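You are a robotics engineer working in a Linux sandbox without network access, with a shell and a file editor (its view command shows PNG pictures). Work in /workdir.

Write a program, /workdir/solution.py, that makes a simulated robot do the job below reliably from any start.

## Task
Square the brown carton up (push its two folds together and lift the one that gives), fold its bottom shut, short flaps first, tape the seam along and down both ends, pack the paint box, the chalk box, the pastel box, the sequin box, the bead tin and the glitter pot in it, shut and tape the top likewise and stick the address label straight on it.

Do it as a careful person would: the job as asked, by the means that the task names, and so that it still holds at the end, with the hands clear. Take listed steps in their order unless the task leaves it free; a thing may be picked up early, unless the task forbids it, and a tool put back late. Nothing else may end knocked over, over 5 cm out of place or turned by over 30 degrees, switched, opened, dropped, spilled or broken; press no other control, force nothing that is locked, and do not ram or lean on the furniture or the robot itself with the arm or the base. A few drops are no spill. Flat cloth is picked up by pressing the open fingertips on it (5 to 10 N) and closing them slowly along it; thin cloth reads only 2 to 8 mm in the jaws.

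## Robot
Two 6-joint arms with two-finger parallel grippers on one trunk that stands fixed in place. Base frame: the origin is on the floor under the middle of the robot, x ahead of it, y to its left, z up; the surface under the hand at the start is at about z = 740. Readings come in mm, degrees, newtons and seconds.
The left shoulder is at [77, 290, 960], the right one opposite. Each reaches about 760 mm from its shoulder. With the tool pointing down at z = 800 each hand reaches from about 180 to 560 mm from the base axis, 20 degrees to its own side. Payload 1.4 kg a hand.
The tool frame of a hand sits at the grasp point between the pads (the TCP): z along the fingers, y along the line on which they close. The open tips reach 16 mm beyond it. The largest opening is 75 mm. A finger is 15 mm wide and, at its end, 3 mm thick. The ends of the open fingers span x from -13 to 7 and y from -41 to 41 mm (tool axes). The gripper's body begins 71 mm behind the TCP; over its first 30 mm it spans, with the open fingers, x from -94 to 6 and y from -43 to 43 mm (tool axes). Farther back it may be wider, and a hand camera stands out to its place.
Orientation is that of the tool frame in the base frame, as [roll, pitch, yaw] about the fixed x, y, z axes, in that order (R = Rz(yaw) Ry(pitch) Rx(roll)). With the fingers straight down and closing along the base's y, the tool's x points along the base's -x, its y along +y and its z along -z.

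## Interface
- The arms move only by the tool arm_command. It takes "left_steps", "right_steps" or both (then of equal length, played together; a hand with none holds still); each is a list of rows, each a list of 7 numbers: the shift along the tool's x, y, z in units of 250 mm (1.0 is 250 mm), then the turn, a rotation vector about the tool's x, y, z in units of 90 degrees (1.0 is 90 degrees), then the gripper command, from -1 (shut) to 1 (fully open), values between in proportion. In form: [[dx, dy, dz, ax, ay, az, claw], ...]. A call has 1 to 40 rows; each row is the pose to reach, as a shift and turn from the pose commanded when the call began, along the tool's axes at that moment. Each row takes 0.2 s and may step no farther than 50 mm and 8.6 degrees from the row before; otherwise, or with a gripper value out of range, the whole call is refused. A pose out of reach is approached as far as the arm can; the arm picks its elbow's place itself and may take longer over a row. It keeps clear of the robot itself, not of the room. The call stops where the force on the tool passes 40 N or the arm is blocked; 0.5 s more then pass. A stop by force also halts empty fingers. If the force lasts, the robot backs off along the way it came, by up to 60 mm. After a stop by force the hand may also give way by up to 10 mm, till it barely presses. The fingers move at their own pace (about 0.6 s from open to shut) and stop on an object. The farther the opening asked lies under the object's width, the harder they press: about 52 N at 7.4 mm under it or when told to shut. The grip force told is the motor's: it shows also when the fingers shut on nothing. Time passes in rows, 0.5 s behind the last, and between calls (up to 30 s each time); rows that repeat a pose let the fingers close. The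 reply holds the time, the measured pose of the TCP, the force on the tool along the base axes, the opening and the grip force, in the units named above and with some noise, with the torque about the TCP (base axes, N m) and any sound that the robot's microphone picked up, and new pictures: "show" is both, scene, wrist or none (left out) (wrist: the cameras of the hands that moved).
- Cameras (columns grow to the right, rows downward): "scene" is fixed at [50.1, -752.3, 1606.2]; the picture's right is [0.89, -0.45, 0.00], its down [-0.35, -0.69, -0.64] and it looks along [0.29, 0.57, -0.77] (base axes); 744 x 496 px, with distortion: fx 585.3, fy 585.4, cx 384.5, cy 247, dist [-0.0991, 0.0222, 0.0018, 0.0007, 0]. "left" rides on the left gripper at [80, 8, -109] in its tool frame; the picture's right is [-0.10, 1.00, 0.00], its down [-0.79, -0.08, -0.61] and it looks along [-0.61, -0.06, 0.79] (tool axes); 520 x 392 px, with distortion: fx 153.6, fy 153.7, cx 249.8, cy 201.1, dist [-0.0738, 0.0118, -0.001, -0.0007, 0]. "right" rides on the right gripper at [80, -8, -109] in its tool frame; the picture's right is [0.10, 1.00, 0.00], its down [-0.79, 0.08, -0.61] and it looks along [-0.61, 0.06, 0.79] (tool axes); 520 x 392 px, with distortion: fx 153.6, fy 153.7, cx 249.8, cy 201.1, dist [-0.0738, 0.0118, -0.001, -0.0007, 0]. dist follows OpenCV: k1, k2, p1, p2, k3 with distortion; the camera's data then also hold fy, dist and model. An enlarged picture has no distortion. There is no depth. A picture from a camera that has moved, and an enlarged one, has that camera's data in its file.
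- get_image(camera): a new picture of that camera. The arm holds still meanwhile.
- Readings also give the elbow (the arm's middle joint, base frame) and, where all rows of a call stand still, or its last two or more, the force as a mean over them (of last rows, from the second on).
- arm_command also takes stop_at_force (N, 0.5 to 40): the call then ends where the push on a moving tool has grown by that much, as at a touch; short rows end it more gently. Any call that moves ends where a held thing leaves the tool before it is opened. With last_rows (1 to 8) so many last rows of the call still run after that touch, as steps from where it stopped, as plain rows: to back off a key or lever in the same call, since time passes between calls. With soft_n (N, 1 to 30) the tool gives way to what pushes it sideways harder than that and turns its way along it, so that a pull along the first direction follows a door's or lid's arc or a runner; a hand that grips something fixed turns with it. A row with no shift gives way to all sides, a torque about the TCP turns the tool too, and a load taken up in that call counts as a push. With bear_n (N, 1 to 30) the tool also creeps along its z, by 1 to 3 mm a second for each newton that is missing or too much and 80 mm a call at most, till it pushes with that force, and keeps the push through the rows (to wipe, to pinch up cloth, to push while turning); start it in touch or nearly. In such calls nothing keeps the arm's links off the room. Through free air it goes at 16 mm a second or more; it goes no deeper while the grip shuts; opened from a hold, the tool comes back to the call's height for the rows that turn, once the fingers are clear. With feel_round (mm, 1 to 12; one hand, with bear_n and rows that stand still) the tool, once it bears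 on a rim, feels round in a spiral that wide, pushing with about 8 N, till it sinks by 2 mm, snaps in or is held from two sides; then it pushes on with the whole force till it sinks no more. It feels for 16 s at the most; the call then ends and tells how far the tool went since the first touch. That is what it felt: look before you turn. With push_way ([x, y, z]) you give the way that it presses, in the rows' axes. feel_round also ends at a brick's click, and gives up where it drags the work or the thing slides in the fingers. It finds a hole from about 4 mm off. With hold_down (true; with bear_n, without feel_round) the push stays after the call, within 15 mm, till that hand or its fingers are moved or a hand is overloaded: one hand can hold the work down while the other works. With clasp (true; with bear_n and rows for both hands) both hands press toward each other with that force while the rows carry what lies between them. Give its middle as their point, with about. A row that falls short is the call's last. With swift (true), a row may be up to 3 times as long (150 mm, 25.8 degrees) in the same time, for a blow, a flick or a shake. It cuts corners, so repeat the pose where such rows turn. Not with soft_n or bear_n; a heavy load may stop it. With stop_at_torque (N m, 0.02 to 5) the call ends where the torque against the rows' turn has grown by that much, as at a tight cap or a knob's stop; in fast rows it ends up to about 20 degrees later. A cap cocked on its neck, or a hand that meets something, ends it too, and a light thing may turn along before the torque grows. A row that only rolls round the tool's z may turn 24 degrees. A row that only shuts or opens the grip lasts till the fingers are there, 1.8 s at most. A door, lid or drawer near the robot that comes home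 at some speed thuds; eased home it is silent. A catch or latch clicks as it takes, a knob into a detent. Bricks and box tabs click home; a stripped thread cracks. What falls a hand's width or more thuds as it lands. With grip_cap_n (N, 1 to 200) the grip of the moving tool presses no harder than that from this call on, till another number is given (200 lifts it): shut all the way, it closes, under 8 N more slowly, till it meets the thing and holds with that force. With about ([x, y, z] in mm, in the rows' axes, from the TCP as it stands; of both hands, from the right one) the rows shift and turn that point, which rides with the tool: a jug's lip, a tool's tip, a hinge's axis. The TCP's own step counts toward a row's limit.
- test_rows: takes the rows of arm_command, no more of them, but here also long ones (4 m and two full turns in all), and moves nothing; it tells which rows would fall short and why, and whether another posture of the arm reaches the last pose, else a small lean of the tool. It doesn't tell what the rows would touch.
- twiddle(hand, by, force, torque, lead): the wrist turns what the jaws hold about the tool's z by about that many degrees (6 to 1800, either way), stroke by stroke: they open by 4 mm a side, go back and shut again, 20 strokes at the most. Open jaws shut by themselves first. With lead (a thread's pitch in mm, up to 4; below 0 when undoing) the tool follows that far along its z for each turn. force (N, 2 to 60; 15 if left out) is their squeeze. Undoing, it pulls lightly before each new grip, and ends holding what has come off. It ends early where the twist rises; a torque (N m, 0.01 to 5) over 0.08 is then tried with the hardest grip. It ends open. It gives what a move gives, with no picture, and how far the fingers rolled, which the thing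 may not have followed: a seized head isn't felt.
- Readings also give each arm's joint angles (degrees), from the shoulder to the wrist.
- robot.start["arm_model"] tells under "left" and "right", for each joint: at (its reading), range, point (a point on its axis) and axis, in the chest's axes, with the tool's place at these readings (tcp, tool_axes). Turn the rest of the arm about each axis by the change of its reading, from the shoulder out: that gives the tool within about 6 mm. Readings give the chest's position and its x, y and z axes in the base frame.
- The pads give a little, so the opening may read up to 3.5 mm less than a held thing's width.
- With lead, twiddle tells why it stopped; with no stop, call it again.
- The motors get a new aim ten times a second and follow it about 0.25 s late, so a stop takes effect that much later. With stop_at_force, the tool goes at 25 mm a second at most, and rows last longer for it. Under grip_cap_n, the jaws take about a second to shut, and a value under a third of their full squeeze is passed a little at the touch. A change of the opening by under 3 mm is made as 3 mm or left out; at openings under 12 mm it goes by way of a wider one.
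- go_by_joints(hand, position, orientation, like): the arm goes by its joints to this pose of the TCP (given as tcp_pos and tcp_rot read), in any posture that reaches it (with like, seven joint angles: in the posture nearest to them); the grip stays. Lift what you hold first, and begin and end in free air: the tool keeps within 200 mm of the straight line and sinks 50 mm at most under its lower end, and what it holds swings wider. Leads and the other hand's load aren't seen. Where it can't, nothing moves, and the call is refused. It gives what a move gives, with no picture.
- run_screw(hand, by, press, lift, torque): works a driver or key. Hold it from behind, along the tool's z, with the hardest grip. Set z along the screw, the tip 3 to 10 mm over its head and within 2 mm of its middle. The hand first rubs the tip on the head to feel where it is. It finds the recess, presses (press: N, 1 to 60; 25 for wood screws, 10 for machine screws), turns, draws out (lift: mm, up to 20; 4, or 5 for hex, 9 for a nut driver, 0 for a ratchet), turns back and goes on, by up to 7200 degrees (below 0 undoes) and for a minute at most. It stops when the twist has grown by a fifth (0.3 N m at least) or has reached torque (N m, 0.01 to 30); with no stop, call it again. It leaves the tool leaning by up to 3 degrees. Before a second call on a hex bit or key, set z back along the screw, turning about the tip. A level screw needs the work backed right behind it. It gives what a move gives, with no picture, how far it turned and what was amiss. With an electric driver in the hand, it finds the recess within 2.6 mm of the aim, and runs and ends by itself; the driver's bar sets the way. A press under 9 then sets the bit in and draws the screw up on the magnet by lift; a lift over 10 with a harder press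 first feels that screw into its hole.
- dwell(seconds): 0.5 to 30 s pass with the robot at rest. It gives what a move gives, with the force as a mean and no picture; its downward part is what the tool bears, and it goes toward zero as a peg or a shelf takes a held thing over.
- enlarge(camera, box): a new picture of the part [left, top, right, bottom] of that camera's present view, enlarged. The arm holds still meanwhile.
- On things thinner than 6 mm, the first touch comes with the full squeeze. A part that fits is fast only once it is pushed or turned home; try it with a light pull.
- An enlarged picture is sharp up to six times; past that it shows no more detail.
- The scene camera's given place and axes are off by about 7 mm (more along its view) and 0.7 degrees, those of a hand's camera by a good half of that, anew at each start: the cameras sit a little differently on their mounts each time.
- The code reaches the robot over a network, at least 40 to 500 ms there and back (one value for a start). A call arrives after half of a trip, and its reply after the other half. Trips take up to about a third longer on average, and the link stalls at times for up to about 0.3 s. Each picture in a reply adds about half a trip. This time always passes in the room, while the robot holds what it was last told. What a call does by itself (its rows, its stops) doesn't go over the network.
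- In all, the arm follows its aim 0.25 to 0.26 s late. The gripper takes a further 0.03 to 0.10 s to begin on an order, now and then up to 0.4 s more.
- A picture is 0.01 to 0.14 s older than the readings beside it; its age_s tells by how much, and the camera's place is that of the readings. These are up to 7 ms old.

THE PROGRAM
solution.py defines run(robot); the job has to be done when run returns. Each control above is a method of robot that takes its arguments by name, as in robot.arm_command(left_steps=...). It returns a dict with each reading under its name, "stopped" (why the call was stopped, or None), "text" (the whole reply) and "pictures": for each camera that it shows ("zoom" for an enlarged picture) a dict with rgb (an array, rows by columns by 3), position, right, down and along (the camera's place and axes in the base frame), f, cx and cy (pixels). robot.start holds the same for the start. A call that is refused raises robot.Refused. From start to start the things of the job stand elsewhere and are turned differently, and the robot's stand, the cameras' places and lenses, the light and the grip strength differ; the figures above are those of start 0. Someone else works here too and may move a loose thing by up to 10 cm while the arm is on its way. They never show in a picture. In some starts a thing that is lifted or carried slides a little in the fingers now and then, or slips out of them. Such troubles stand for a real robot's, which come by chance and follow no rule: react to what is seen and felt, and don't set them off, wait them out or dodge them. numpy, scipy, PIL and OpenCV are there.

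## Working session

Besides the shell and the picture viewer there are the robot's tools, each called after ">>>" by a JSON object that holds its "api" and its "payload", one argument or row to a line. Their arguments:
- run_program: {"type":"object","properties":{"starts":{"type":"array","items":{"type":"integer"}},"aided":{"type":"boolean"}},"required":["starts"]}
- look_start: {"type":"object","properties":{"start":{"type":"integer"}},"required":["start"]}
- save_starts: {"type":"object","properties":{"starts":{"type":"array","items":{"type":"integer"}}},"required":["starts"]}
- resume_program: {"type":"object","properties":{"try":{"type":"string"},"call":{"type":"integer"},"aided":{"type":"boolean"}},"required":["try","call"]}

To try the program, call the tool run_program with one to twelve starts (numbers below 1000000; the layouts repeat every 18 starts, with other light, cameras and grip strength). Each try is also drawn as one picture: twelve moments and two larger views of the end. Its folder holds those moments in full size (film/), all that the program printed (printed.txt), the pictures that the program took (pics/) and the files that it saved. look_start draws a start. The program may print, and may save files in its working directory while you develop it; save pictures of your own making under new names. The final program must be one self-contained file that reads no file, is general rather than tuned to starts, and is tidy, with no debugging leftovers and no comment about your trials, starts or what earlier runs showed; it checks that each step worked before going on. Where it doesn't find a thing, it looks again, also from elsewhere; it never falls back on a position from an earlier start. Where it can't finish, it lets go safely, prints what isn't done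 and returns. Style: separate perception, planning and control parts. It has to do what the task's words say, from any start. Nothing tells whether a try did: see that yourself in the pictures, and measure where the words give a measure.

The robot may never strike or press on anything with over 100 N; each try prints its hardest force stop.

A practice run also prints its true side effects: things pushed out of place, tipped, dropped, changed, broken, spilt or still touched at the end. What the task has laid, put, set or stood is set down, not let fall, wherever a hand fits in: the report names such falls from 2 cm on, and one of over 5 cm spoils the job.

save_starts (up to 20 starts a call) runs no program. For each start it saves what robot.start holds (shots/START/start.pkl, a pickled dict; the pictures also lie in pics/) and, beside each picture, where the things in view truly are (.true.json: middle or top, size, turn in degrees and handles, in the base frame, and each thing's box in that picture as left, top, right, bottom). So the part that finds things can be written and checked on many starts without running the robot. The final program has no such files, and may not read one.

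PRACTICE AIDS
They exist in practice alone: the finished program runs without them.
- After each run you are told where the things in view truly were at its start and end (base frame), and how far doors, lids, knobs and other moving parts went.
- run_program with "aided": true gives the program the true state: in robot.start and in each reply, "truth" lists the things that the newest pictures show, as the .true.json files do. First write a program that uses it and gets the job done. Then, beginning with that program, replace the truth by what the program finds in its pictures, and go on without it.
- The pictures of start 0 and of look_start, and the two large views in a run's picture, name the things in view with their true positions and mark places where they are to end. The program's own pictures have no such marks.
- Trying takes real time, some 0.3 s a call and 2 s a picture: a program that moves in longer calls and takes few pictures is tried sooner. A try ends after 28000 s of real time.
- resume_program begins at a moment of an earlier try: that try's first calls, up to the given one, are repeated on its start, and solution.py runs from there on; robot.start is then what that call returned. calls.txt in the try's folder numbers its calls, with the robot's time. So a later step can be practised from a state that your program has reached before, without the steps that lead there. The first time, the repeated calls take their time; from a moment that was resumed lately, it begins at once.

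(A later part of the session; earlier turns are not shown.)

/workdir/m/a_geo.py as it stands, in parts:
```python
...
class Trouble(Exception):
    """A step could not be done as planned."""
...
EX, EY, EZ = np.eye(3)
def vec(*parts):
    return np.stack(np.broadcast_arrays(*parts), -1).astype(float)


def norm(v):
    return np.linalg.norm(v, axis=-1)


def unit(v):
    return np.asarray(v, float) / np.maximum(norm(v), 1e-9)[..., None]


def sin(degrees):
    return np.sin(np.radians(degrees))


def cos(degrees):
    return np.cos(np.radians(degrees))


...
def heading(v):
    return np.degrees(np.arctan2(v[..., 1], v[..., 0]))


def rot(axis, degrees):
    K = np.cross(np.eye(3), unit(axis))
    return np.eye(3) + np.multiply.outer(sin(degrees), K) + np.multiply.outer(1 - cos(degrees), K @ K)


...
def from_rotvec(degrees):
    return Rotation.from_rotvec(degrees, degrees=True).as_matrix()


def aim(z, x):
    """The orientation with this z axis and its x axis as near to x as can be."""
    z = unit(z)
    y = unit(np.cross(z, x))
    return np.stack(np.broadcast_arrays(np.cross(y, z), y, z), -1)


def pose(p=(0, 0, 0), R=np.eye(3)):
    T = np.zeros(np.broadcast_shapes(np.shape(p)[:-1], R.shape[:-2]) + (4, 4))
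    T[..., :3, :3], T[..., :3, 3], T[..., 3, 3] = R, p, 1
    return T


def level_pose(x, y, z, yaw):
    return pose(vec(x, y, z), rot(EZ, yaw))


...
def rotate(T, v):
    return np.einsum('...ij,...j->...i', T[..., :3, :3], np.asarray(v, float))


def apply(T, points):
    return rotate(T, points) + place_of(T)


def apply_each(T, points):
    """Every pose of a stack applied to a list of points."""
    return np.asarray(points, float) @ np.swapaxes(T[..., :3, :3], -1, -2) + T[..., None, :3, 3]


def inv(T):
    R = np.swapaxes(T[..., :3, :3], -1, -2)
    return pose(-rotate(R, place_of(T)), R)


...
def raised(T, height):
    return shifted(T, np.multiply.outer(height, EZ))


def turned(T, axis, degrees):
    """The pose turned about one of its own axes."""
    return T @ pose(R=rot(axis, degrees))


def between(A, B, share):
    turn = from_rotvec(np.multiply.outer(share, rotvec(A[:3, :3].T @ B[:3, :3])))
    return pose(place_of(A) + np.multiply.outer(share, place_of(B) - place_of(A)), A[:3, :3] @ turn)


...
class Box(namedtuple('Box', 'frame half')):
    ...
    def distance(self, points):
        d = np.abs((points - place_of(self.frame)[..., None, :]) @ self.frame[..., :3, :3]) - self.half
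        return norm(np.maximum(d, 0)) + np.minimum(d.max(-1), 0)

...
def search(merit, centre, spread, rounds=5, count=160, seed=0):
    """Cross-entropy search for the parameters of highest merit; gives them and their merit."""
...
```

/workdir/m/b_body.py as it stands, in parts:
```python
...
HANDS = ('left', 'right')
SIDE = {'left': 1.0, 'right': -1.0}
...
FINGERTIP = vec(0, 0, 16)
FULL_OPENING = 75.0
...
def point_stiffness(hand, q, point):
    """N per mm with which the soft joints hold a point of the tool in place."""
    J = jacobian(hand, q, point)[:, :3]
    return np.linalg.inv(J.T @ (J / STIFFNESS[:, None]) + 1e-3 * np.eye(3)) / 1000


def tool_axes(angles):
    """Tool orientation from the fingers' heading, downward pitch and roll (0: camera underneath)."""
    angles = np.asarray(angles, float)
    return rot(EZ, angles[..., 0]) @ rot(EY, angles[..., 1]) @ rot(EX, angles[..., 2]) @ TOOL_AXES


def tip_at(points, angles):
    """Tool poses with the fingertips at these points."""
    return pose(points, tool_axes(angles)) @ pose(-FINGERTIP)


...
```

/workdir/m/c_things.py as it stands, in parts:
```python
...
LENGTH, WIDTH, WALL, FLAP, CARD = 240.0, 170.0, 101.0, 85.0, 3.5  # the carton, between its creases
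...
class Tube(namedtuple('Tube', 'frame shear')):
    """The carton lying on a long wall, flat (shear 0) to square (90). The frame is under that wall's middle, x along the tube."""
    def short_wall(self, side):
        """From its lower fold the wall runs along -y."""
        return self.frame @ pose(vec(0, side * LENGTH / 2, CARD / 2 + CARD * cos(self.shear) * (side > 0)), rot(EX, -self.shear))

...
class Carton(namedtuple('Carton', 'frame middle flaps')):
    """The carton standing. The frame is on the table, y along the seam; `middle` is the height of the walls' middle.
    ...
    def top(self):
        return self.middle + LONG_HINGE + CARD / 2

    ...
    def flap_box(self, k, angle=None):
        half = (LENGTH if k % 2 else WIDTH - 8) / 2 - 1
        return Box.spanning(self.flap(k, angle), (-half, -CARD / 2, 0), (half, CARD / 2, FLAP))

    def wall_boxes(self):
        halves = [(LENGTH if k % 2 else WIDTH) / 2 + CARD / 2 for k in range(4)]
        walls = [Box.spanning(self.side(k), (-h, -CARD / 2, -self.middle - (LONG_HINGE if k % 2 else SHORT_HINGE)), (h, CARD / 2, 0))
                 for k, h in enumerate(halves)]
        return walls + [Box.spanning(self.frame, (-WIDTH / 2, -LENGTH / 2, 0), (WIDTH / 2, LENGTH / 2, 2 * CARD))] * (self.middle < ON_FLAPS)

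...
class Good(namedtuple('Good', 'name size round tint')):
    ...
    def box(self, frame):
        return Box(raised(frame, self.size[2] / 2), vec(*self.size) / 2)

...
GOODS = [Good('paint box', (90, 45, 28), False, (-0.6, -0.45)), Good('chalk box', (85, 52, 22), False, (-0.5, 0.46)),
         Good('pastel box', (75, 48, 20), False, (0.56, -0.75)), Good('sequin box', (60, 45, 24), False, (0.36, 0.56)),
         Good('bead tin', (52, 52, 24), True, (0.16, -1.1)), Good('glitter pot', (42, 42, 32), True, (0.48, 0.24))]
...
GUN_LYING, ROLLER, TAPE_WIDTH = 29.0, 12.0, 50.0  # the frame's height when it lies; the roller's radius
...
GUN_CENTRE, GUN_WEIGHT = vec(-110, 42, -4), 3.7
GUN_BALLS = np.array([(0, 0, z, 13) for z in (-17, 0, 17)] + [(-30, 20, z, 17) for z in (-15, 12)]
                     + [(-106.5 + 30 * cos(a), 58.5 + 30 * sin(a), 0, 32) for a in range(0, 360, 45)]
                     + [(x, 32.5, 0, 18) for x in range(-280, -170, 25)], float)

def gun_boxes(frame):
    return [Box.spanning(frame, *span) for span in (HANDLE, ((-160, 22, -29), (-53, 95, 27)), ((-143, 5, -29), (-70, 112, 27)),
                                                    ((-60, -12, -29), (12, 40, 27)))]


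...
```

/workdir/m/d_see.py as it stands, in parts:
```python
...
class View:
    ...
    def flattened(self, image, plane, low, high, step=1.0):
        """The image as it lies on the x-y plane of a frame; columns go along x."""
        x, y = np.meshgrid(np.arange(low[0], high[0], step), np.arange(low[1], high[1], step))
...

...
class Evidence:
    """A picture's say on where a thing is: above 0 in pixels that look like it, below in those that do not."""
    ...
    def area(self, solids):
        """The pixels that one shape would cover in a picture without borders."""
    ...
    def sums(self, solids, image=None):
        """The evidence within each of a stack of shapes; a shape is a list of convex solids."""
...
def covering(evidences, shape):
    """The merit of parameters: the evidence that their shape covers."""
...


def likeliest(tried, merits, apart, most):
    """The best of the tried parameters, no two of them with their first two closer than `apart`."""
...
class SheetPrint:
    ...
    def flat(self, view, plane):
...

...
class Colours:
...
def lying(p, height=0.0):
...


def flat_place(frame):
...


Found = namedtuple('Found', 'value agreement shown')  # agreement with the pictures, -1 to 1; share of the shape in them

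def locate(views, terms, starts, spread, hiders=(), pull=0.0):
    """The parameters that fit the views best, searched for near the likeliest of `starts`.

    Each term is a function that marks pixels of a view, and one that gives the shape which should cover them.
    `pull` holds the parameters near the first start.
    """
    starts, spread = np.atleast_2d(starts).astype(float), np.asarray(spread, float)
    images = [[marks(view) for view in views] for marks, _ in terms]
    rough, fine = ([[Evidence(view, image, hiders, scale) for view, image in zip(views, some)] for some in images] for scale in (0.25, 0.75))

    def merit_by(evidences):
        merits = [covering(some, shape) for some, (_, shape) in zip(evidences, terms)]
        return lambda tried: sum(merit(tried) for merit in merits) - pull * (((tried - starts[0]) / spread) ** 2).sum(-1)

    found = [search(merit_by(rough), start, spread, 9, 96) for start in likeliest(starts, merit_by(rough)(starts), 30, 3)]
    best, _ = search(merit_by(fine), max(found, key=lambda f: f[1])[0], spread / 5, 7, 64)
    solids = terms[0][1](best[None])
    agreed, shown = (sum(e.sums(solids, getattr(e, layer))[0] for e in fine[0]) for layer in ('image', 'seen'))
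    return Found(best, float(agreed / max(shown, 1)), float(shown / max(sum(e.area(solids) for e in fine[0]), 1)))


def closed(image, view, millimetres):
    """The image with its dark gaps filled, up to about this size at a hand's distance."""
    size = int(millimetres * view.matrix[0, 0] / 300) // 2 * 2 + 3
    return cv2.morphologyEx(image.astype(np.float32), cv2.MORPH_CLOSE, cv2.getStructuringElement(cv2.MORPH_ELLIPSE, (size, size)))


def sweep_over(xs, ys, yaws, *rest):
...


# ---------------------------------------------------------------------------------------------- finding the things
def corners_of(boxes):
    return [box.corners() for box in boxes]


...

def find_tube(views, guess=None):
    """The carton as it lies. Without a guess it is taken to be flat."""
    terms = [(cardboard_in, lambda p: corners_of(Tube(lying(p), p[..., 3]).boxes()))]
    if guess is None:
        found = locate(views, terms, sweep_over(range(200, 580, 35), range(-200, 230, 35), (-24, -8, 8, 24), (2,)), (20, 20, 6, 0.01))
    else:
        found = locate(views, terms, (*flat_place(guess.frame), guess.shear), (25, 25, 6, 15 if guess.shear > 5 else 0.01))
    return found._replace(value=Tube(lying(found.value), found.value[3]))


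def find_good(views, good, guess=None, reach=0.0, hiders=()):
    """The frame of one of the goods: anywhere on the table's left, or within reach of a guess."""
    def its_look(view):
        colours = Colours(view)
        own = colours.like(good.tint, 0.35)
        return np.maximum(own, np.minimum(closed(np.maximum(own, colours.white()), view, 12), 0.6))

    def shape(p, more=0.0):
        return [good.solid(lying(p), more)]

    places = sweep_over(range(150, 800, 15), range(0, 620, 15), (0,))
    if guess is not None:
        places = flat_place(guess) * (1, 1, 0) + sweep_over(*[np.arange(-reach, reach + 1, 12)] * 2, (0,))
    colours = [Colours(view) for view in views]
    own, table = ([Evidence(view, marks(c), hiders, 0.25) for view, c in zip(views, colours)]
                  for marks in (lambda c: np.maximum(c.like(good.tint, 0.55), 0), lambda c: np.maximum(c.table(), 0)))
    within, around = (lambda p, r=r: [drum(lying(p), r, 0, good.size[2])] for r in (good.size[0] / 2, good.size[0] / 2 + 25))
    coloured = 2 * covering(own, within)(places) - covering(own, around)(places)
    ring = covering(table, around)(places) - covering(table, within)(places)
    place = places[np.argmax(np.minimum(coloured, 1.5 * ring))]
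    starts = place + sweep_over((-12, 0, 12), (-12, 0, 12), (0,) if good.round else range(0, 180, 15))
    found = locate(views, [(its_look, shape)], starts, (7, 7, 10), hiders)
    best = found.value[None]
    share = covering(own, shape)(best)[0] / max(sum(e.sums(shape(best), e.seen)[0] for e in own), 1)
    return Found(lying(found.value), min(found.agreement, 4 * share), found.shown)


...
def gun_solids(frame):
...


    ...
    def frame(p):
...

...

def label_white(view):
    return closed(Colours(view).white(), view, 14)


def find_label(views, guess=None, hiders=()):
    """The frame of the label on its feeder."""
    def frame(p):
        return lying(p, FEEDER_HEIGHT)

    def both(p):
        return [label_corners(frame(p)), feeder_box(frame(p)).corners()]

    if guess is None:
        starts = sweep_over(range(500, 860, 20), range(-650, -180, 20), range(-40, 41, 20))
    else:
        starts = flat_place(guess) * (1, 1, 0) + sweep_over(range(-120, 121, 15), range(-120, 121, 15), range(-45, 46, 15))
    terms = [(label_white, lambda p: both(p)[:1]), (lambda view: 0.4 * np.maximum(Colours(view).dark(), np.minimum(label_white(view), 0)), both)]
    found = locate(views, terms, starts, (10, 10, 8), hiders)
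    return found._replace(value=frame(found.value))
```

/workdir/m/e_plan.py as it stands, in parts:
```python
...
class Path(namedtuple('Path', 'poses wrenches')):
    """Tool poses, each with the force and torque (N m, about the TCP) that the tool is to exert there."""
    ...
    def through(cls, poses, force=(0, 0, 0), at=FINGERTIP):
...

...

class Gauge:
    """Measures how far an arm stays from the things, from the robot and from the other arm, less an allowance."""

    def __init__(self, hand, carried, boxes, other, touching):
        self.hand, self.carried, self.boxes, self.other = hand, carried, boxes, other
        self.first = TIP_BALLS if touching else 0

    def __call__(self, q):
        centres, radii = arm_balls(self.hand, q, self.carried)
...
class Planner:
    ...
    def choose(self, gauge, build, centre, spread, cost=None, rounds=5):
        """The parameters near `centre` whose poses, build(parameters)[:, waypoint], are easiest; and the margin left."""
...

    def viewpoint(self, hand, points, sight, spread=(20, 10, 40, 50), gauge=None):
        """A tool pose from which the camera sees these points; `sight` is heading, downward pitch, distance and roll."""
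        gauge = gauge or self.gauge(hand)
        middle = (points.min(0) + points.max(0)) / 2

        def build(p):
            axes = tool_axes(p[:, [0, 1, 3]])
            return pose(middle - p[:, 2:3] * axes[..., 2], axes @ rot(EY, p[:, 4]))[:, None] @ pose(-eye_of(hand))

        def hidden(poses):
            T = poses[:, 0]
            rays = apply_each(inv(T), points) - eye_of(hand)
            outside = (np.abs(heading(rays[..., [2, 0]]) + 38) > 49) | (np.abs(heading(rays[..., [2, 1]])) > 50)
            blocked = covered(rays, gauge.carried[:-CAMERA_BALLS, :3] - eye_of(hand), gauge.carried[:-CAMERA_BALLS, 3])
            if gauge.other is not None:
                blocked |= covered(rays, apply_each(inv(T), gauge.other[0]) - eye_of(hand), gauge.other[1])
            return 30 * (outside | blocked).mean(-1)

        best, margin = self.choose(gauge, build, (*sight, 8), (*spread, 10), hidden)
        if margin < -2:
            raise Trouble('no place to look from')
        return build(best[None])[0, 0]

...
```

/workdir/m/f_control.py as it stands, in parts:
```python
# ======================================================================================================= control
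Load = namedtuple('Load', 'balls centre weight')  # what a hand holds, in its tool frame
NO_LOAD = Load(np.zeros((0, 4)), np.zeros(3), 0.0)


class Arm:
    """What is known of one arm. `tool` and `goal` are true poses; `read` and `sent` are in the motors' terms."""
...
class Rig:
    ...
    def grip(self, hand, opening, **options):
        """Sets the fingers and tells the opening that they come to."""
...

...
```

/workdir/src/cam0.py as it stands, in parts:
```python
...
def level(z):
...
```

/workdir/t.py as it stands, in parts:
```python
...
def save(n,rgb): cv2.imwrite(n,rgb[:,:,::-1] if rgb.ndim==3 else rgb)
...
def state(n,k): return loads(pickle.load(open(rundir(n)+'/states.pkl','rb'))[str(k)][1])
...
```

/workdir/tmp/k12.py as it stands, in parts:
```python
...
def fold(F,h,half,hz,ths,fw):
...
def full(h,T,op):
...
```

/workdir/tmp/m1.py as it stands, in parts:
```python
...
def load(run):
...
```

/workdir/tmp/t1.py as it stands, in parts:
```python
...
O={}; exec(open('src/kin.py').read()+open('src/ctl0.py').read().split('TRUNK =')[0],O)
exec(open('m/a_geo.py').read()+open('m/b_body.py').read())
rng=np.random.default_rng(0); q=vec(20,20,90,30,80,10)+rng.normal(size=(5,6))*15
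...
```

View /workdir/tmp/a.png

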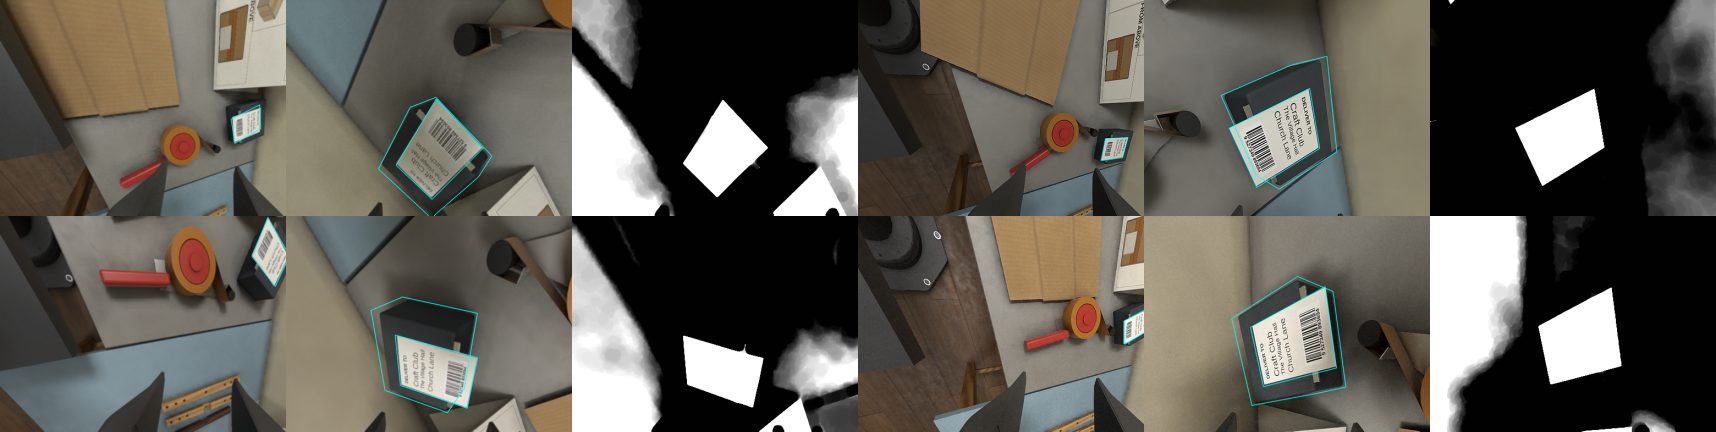

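```bash
cd /workdir
python3 - <<'E'
s=open('m/b_body.py').read()
s=s.replace('''def tip_at(points, angles):
    """Tool poses with the fingertips at these points."""
    return pose(points, tool_axes(angles)) @ pose(-FINGERTIP)
''','''def leaning(angles):
    """Orientation of a tool that points down: its tips swung ahead and to the left, and its turn about itself."""
    angles = np.asarray(angles, float)
    return rot(EY, -angles[..., 0]) @ rot(EX, angles[..., 1]) @ rot(EZ, angles[..., 2]) @ tool_axes((0, 90, 0))


def tip_at(points, axes):
    """Tool poses with the fingertips at these points."""
    return pose(points, axes) @ pose(-FINGERTIP)
''')
open('m/b_body.py','w').write(s)

s=open('m/d_see.py').read()
i,j=s.index('def locate('),s.index('def closed(')
s=s[:i]+'''def locate(views, terms, starts, spread, hiders=(), sweeps=(), pull=0.0):
    """The parameters that fit the views best, searched for near the likeliest of `starts`.

    Each term is a function that marks pixels of a view, and one that gives the shape which should cover them.
    `sweeps` names parameters with all the values to try for them; `pull` holds parameters near those of the first start.
    """
    starts, spread = np.atleast_2d(starts).astype(float), np.asarray(spread, float)
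    images = [[marks(view) for view in views] for marks, _ in terms]
    rough, fine = ([[Evidence(view, image, hiders, scale) for view, image in zip(views, some)] for some in images] for scale in (0.25, 0.75))

    def merit_by(evidences):
        merits = [covering(some, shape) for some, (_, shape) in zip(evidences, terms)]
        return lambda tried: sum(merit(tried) for merit in merits) - (pull * np.abs(tried - starts[0])).sum(-1)

    merit = merit_by(rough)
    best, _ = max((search(merit, start, spread, 9, 96) for start in likeliest(starts, merit(starts), 30, 3)), key=lambda f: f[1])
    for share in (0.6, 0.3) if sweeps else ():
        for index, values in sweeps:
            tried = np.tile(best, (len(values) + 1, 1))
            tried[1:, index] = values
            best = tried[np.argmax(merit(tried))]
        best, _ = search(merit, best, share * spread, 7, 96)
    best, _ = search(merit_by(fine), best, spread / 5, 8, 64)
    solids = terms[0][1](best[None])
    agreed, shown = (sum(e.sums(solids, getattr(e, layer))[0] for e in fine[0]) for layer in ('image', 'seen'))
    return Found(best, float(agreed / max(shown, 1)), float(shown / max(sum(e.area(solids) for e in fine[0]), 1)))


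'''+s[j:]
i,j=s.index('def find_tube('),s.index('def find_good(')
s=s[:i]+'''def find_tube(views, guess=None, hiders=()):
    """The carton as it lies. Without a guess it is taken to be flat."""
    terms = [(cardboard_in, lambda p: corners_of(Tube(lying(p), p[..., 3]).boxes()))]
    if guess is None:
        starts, spread = sweep_over(range(200, 580, 35), range(-200, 230, 35), (-24, -8, 8, 24), (2,)), (20, 20, 6, 0.01)
    else:
        starts = np.r_[flat_place(guess.frame), 0] + sweep_over(AROUND, AROUND, (-15, 0, 15), (2, 30, 60, 90, 120))
        spread = (14, 14, 6, 10)
    found = locate(views, terms, starts, spread, hiders)
    return found._replace(value=Tube(lying(found.value), abs(found.value[3])))


def find_carton(views, guess, hiders=()):
    """The standing carton and its upper flaps, near a guess."""
    def carton(p):
        return Carton(lying(p), guess.middle, p[..., 3:])

    starts = np.r_[flat_place(guess.frame), guess.flaps] + sweep_over(AROUND, AROUND, (-20, 0, 20), *[(0,)] * 4)
    sweeps = [(3 + k, range(-30, 95, 6)) for k in range(4)]
    found = locate(views, [(cardboard_in, lambda p: corners_of(carton(p).boxes()))], starts, (12, 12, 6, 5, 5, 5, 5), hiders, sweeps,
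                   vec(0, 0, 0, 4, 4, 4, 4))
    return found._replace(value=carton(found.value))


'''+s[j:]
s=s.replace('''def corners_of(boxes):''','''AROUND = range(-100, 101, 25)  # how far from its last place a thing is looked for


def corners_of(boxes):''')
s=s.replace('''def label_white(view):''','''def find_grip(view, tool, guess):
    """Where the tool holds the gun's handle (see gun_grip), as the hand's own camera shows it."""
    terms = [(gun_colours, lambda p: gun_solids(tool @ inv(gun_grip(p))))]
    return locate([view], terms, guess, (5, 3, 3, 0.01))


def label_white(view):''')
s=s.replace("lambda view: 0.4 * np.maximum(Colours","lambda view: 0.6 * np.maximum(Colours")
open('m/d_see.py','w').write(s)

s=open('m/c_things.py').read()
s=s.replace('''def gun_boxes(frame):''','''def gun_grip(p):
    """The tool in the gun's frame, from its place along and across the handle, its lean to the roller and its turn."""
    p = np.asarray(p, float)
    return pose(vec(p[..., 0], 32.5, p[..., 1]), leaning(vec(p[..., 2], 0, p[..., 3])))


def gun_boxes(frame):''')
open('m/c_things.py','w').write(s)

s=open('m/e_plan.py').read()
s=s.replace('''    def viewpoint(self''','''    def solve(self, gauge, build, centre, spread, what, cost=None, least=-3.0):
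        """The easiest parameters and their poses; raises Trouble if even they leave too little room."""
        for widen in (1, 2):
            best, margin = self.choose(gauge, build, centre, widen * np.asarray(spread, float), cost, 3 + widen * len(centre) // 2)
            if margin >= least:
                return best, build(best[None])[0]
        raise Trouble(f'the {gauge.hand} arm has no room to {what}')

    def viewpoint(self''')
open('m/e_plan.py','w').write(s)
E
cat > m/e_plan2.py <<'E'
def blend(knots, marks, places):
    """Knots (stack, knot, value), given at `marks`, interpolated at `places`."""
    return np.einsum('kw,nkc->nwc', [np.interp(places, marks, one) for one in np.eye(len(marks))], knots)


def clearance(points, boxes):
    """The least distance from the points of each shape in a stack to any of the boxes."""
    return np.min([box.distance(points).min(-1) for box in boxes], 0)


# ------------------------------------------------------------------------------------------- squaring the carton up
FOLD_LIFT, STOP_UNTIL = 95.0, 104.0  # how high the right fold is lifted; up to which shear the left fold is held


def plan_stop(planner, tube, lean):
    """The left tips over, and on, the table next to the left fold."""
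    points = vec(0, LENGTH / 2 + 4, 0) + vec(0, (25, 0), (70, 0))
    gauge = planner.gauge('left', 0, touching=True, other=None)
    return planner.solve(gauge, lambda p: tube.frame @ tip_at(points, leaning(p[:, None])), (12, -lean, 0), (14, 6, 14), 'hold the left fold')[1]


def plan_lift(planner, tube):
    """The right tips over the table, on it, at the right fold, and then lifting it about the left one."""
    span = LENGTH + WIDTH
    heights = vec(60, 0, 0, *np.linspace(0, FOLD_LIFT, 5)[1:])
    reach = np.r_[span + 30, span + 14, np.sqrt(span ** 2 - heights[2:] ** 2) + 1]
    points = vec(0, LENGTH / 2 - reach, heights)

    def build(p):
        return tube.frame @ tip_at(points, leaning(blend(p.reshape(-1, 2, 3), (2, 6), range(7))))

    gauge = planner.gauge('right', 0, touching=True, other=None)
    return planner.solve(gauge, build, (5, 33, 0, 8, 60, 0), (14, 7, 14, 10, 6, 14), 'lift the right fold')[1]


def plan_shear(planner, tube, shears):
    """The right tips coming up to the right wall, then pushing it through these angles."""
    shears = np.r_[shears[0], shears[0], shears]
    points = apply(Tube(tube.frame, shears).short_wall(-1), (0, 18 - WIDTH, -4))
    points[:2] += rotate(tube.frame, ((0, -60, 50), (0, -35, 0)))
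    nominal = vec(8, np.interp(shears, (50, 90, 130, 170), (65, 55, 35, 10)), 0)

    def build(p):
        return tip_at(points, tube.frame[:3, :3] @ leaning(nominal + blend(p.reshape(-1, 2, 3), (40, 140), shears)))

    gauge = planner.gauge('right', 0, touching=True, without=['carton'], other=None)
    return planner.solve(gauge, build, np.zeros(6), (14, 6, 14, 14, 6, 14), 'push the right wall')[1]


# ------------------------------------------------------------------------------------- carrying between both hands
def plan_clasp(planner, hand, frames, rolls, half, spin, carton_at):
    """One hand's poses for carrying the carton between the fingertips, with a way in before and a way out behind.

    `frames` are level, midway between the tips and with y through them; the tips turn about that line by `rolls`.
    They keep their grip only while the fingers are nearly level.
    """
    s, ends = SIDE[hand], np.r_[0, 0, np.arange(len(frames)), -1, -1]
    frames, rolls = frames[ends], np.asarray(rolls, float)[ends]
    away = np.zeros((len(ends), 3))
    away[[0, 1, -2, -1]] = ((0, 50 * s, 60), (0, 25 * s, 0), (0, 25 * s, 0), (0, 50 * s, 60))
    places = np.clip(np.arange(len(ends)) - 2, 0, len(ends) - 5) / (len(ends) - 5)

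    def build(p):
        ahead = sin(blend(p[:, 1:, None], np.linspace(0, 1, 4), places)[..., 0])
        fingers = unit(vec(ahead, -s * np.sqrt(1 - ahead ** 2), -0.235))
        swing = np.cross(-s * EY, fingers)
        swing = from_rotvec((unit(swing) * np.degrees(np.arcsin(norm(swing)))[..., None]).reshape(-1, 3)).reshape(*ahead.shape, 3, 3)
        return frames @ tip_at(s * half * EY + away, swing @ aim(-s * EY, rotate(rot(EY, p[:, :1] + rolls), -EX)))

    gauge = planner.gauge(hand, 0, touching=True, without=['carton'], boxes=carton_at(frames, rolls), other=None)
    return planner.solve(gauge, build, (spin, 12, 12, 12, 12), (25, 13, 13, 13, 13), 'clasp the carton')[1]


# --------------------------------------------------------------------------------------------------- the flaps
def crease_torque(angles):
    """N mm that it takes to fold a flap on."""
    return np.interp(angles, (0, 15, 90, 150), (0, 240, 360, 370))


def plan_fold(planner, hand, carton, k, angles):
    """A hand coming up to flap k and folding it through these angles, and the forces for that."""
    angles = np.r_[angles[0], angles[0], angles]
    radii, side = np.interp(angles, (0, 90, 140), (68, 61, 58)), carton.side(k)
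    flaps = carton.flap(k, angles)
    points = apply(flaps, vec(0, 4, radii))
    points[:2] += rotate(side, ((0, 35, 60), (0, 16, 4)))
    inward = heading(-side[:3, 1])
    nominal = vec(0.5 * inward - 35 * SIDE[hand], np.interp(angles, (0, 90, 150), (22, 48, 72)), 0)
    others = [carton.flap_box(j) for j in range(4) if j % 2 != k % 2]

    def build(p):
        return tip_at(points, tool_axes(nominal + blend(p.reshape(-1, 3, 3), (0, 75, 150), angles)))

    gauge = planner.gauge(hand, 0, touching=True, without=['carton'], boxes=carton.wall_boxes() + others + [carton.flap_box(k, angles)], other=None)
    poses = planner.solve(gauge, build, np.zeros(9), (16, 9, 25) * 3, 'fold a flap')[1]
    return poses, -flaps[:, :3, 1] * (crease_torque(angles) / radii)[:, None]


def plan_turn(planner, carton, goal):
    """A hand that takes the carton by an upright long flap, and its poses: above, on the flap, along the way, above."""
    frames = between(carton.frame, goal, np.r_[0, np.linspace(0, 1, 7), 1])
    above, options = vec(60, *np.zeros(7), 60), []
    for hand, k, way in itertools.product(HANDS, (1, 3), (0, 180)):
        flap = frames @ inv(carton.frame) @ carton.flap(k)

        def build(p, flap=flap, way=way):
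            return raised(flap @ pose(vec(p[:, :1], 0, FLAP - 10), leaning(vec(p[:, 1:], 0, way))), above)

        best, margin = planner.choose(planner.gauge(hand, 40, without=['carton'], other=None), build, (0, 0), (40, 20))
        options.append((min(margin, 12) - 0.05 * norm(best), hand, build(best[None])[0]))
    merit, hand, poses = max(options, key=lambda option: option[0])
    if merit < -5:
        raise Trouble('neither arm has room to turn the carton')
    return hand, poses


def plan_seam_hold(planner, carton, first):
    """The left hand's open fingers over both long flaps, then pressing them from the angle `first` to flat; with openings and forces."""
    angles = np.r_[first, np.linspace(first, 90, 6)]
    radius = max(70.0, (WIDTH / 2 + 3 - FULL_OPENING / 2) / sin(first))
    radii = np.interp(angles, (first, 90), (radius, 70))
    points = apply(inv(carton.frame) @ carton.flap(3, angles), vec(0, 4, radii))
    openings = np.minimum(2 * points[:, 0], FULL_OPENING)
    points = vec(0, 10, points[:, 2] + 45 * (np.arange(7) == 0))

    def build(p):
        return carton.frame @ tip_at(points, tool_axes(vec(p[:, :1], blend(p[:, 1:, None], (45, 90), angles)[..., 0], 0)))

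    gauge = planner.gauge('left', FULL_OPENING, touching=True, without=['carton'], boxes=carton.wall_boxes(), other=None)
    poses = planner.solve(gauge, build, (-88, 50, 60), (3, 6, 6), 'hold the seam')[1]
    return poses, openings, 2 * crease_torque(angles) * 1.1 / radii * sin(angles)


def plan_press(planner, hand, frame, points, angles, other=None):
    """Closed fingertips that reach these points of a frame, and the places above them, in one posture near `angles`."""
    points = np.asarray(points, float)
    places = np.concatenate([points + 35 * EZ, points])
    gauge = planner.gauge(hand, 0, touching=True, other=other)
    poses = planner.solve(gauge, lambda p: frame @ tip_at(places, tool_axes(p[:, None])), angles, (20, 8, 30), 'press on the carton')[1]
    return poses[len(points):]


# ------------------------------------------------------------------------------------------------------ the tape gun
TAPING_GRIP, TURNING_GRIP = vec(-195, -2, 20, 180), vec(-190, -2, 10, 0)
UPRIGHT, LEANING = 88.0, 47.0  # the handle's slope at the near and at the far end of the seam
DOWN_THE_ENDS = 55.0


def gun_load(grip):
    local = inv(gun_grip(grip))
    return Load(np.column_stack([apply_each(local, GUN_BALLS[:, :3]), GUN_BALLS[:, 3]]), apply(local, GUN_CENTRE), GUN_WEIGHT)


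def taping_pose(carton, y, z, slope):
    """The gun's frame with its roller across the seam at y, z from the middle of the carton's top."""
    x = -vec(0, cos(slope), sin(slope))
    return carton.frame @ pose(vec(0, y, carton.top + np.asarray(z, float)), aim(np.broadcast_to(-EX, x.shape), x))


def plan_gun_grasp(planner, gun, grip):
    """The easiest grip near this one for the lying gun, and the margin that it leaves."""
    def build(p):
        return raised(gun @ gun_grip(grip + p * (0, 0, 1, 0))[:, None], vec(70, 0))

    best, margin = planner.choose(planner.gauge('right', 50, touching=True, without=['gun'], other=None), build, (0,), (5,), rounds=2)
    return grip + best * vec(0, 0, 1, 0), margin


def plan_gun_place(planner, gun, keep_clear):
    """A place near this one where the lying gun can be taken with either grip."""
    gauge = planner.gauge('right', 50, touching=True, without=['gun', 'carton'], other=None)
    boxes = keep_clear + [box for name, some in planner.obstacles.items() if name not in ('gun', 'carton') for box in some]
    handle, balls = pose((TAPING_GRIP[0], 32.5, 0)), GUN_BALLS[:, :3]
    rightmost = apply_each(gun, balls)[:, 1].min()

    def frames(p):
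        return lying(p, GUN_LYING) @ inv(handle)

    def build(p):
        return raised(frames(p)[:, None] @ gun_grip([TAPING_GRIP, TURNING_GRIP] * 2), vec(0, 0, 70, 70))

    def cost(poses):
        points = apply_each(poses[:, 0] @ inv(gun_grip(TAPING_GRIP)), balls)
        free = np.min([(box.distance(points) - GUN_BALLS[:, 3]).min(-1) for box in boxes], 0)
        return np.maximum(25 - free, 0) + 0.5 * np.maximum(rightmost - 70 - points[..., 1].min(-1), 0)

    here = flat_place(gun @ handle)
    return frames(planner.solve(gauge, build, here + (0, 0, 25), (40, 40, 30), 'turn the tape gun', cost, 0)[0])


# ---------------------------------------------------------------------------------------------------- the goods
ROW = 32.0  # the goods are piled in two stacks, this far to either side of the seam, clear of the short flaps' swing
STACKS = {'paint box': (1, None), 'chalk box': (-1, None), 'pastel box': (-1, 'chalk box'), 'sequin box': (1, 'paint box'),
          'bead tin': (1, 'sequin box'), 'glitter pot': (-1, 'pastel box')}


def packed_pose(carton, good):
    (row, below), height = STACKS[good.name], 2 * CARD
    while below:
        height += next(other.size[2] for other in GOODS if other.name == below)
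        below = STACKS[below][1]
    return carton.frame @ level_pose(row * ROW, 0, height, 90)


def good_load(good, grip):
    length, width, height = good.size
    centres = vec(np.linspace(-1, 1, 3) * (length - width + 20) / 2, 0, height / 2)
    return Load(np.column_stack([apply_each(inv(grip), centres), np.full(3, width / 2 + 2)]), np.zeros(3), 0.6)


def plan_pick(planner, good, frame, destination, boxes=(), lean=6.0):
    """The left tool's poses at the good and at its destination, the grip in the good's frame, and the margin left.

    A box may be taken either way round and a round good from any side; the fingers lean only along the faces that they hold.
    """
    gauge = planner.gauge('left', good.size[1] + 10, touching=True, without=[good.name], boxes=boxes, other=None)
    depth = good.size[2] / 2 - 4

    def grips(p):
        return pose(vec(0 if good.round else np.clip(p[..., 0], -20, 20), 0, good.size[2] - depth + 12), leaning(vec(p[..., 1], 0, 0)))

    options = []
    for here, there in itertools.product((0, 90, 180, 270) if good.round else (0, 180), (0, 180)):
        def build(p, here=here, there=there):
            at = [turned(frame, EZ, here + good.round * p[:, 2]), turned(destination, EZ, there + p[:, 3])]
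            return raised((np.stack(at, 1) @ grips(p)[:, None])[:, [0, 0, 1, 1, 1]], vec(0, 70, 0, 60, 120))

        best, margin = planner.choose(gauge, build, np.zeros(4), (8, lean, 30, lean / 2), rounds=4)
        options.append((min(margin, 8) - 0.1 * abs(best[1]), *build(best[None])[0, [0, 2]], grips(best), margin))
    return max(options, key=lambda option: option[0])[1:]


# ---------------------------------------------------------------------------------------------------- the label
LABEL_FROM_SEAM = 41.0


def label_tool(label, x, z, pitch):
    """The right tool lying on its side, in line with the label."""
    return label @ pose(vec(x, 0, z), tool_axes(vec(0, pitch, 90)))


E
python3 - <<'E'
s=open('/workdir/m/e_plan.py').read()
if 'Load = ' not in s:
    s=s.replace('''class Gauge:''','''Load = namedtuple('Load', 'balls centre weight')  # what a hand holds, in its tool frame
NO_LOAD = Load(np.zeros((0, 4)), np.zeros(3), 0.0)


class Gauge:''')
open('/workdir/m/e_plan.py','w').write(s)
s=open('/workdir/m/f_control.py').read()
s=s.replace('''Load = namedtuple('Load', 'balls centre weight')  # what a hand holds, in its tool frame
NO_LOAD = Load(np.zeros((0, 4)), np.zeros(3), 0.0)


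''','')
s=s.rstrip('\n')+'''


class Tracker:
    """Keeps a point of a tool on its way against unknown forces, with a force that it sums up from the point's errors."""

    def __init__(self, arm, point=FINGERTIP, gain=0.5, limit=7.0):
        self.arm, self.point, self.gain, self.limit = arm, point, gain, limit
        self.trim, self.pressing = np.zeros(3), np.zeros(3)

    def path(self, poses, force=(0, 0, 0), pressing=False):
        """With `pressing`, the force is what counts along its own direction, and not the place."""
        self.pressing = unit(force) * pressing
        self.trim = self.across(self.trim)
        return Path.through(poses, force + self.trim, self.point)

    def across(self, v):
        return v - self.pressing * (self.pressing @ v)

    def error(self):
        return apply(self.arm.goal, self.point) - apply(self.arm.tool, self.point)

    def learn(self):
        """Takes the present error into account and tells how large it is."""
        error = self.across(self.error())
        self.trim = self.across(self.trim + self.gain * point_stiffness(self.arm.hand, self.arm.q, self.point) @ error)
        self.trim *= min(1.0, self.limit / max(norm(self.trim), 1e-9))
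        return norm(error)


'''
open('/workdir/m/f_control.py','w').write(s)
E
grep -n "heard" runs/044_start4/dev.txt | head -3; ./py - <<'E'
import pickle
L=pickle.load(open('runs/048_start4/log.pkl','rb'))
for e in L:
    if e[1]=='arm_command': print(e[3].keys()); print(e[3]['text'][:900]); break
E
```

```text
17:  go (165, 199.5, 75) at [ -1. 167. 200.] extra [-0.2 -0.   0.5] F [ 0.1 -2.4 -5.9] ['heard: snap']
dict_keys(['stopped', 'text', 't', 'left_tcp_pos', 'left_tcp_rot', 'left_wrist_force', 'left_ft_torque', 'left_opening', 'left_grasp_force', 'left_joint angles', 'left_elbow', 'right_tcp_pos', 'right_tcp_rot', 'right_wrist_force', 'right_ft_torque', 'right_opening', 'right_grasp_force', 'right_joint angles', 'right_elbow', "left joints allow a turn about the tool's z of", 'chest position', 'chest axes'])
t: 4.2
left_tcp_pos: [286.2, 380.3, 1046.8]
left_tcp_rot: [179.8, 20.3, -165.4]
left_wrist_force: [0.5, 1.4, 1.0]
left_ft_torque: [-0.05, 0.03, 0.0]
left_opening: 74.9
left_grasp_force: 0.1
left_joint angles: [-19.8, -14.0, 0.0, 101.3, 72.4, 88.4, -4.8]
left_elbow: [18.8, 285.1, 1216.1]
right_tcp_pos: [312.4, -117.7, 996.0]
right_tcp_rot: [179.5, 0.2, -179.9]
right_wrist_force: [-0.1, 0.6, 0.8]
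right_ft_torque: [-0.02, 0.04, 0.0]
right_opening: 74.9
right_grasp_force: 0.0
right_joint angles: [31.5, 16.5, 0.0, 82.0, 81.1, 89.6, 31.3]
right_elbow: [141.1, -250.1, 1213.0]
left joints allow a turn about the tool's z of: [120.0, -130.0]
chest position: [0.2, 0.1, 960.2]
chest axes: [[1.0, 0.0, 0.0], [0.0, 1.0, 0.0], [0.0, 0.0, 1.0]]
```

```bash
cd /workdir && ./py - <<'E'
import json,glob
d=json.load(open('shots/0/pics/000_scene.true.json')); print([k for k in d if k!='things']); print([k for k in d['things'] if 'label' in k['name']]); print({k:(v if len(str(v))<900 else str(v)[:900]) for k,v in d.items() if k!='things'})
E
cat > tmp/sh.py <<'E'
from t import *
job=state((48,4),'x')[0]; v=job.sightings[0][0]
for v in [s[0] for s in job.sightings if s][3:4]:
    im=v.flattened(v.rgb,job.sheet,(-215,-5),(215,302),0.5)[::-1]; save('tmp/a.png',im)
E
./py tmp/sh.py
```

```text
['time_s']
[{'name': 'address label', 'centre': [602.0, -460.0, 815.0], 'size': [76.0, 114.0, 0.0], 'yaw': -83.0, 'tilt': 0, 'foot_top_z': [814.0, 816.0], 'box': [554, 287, 636, 354]}]
{'time_s': 0.0}
```

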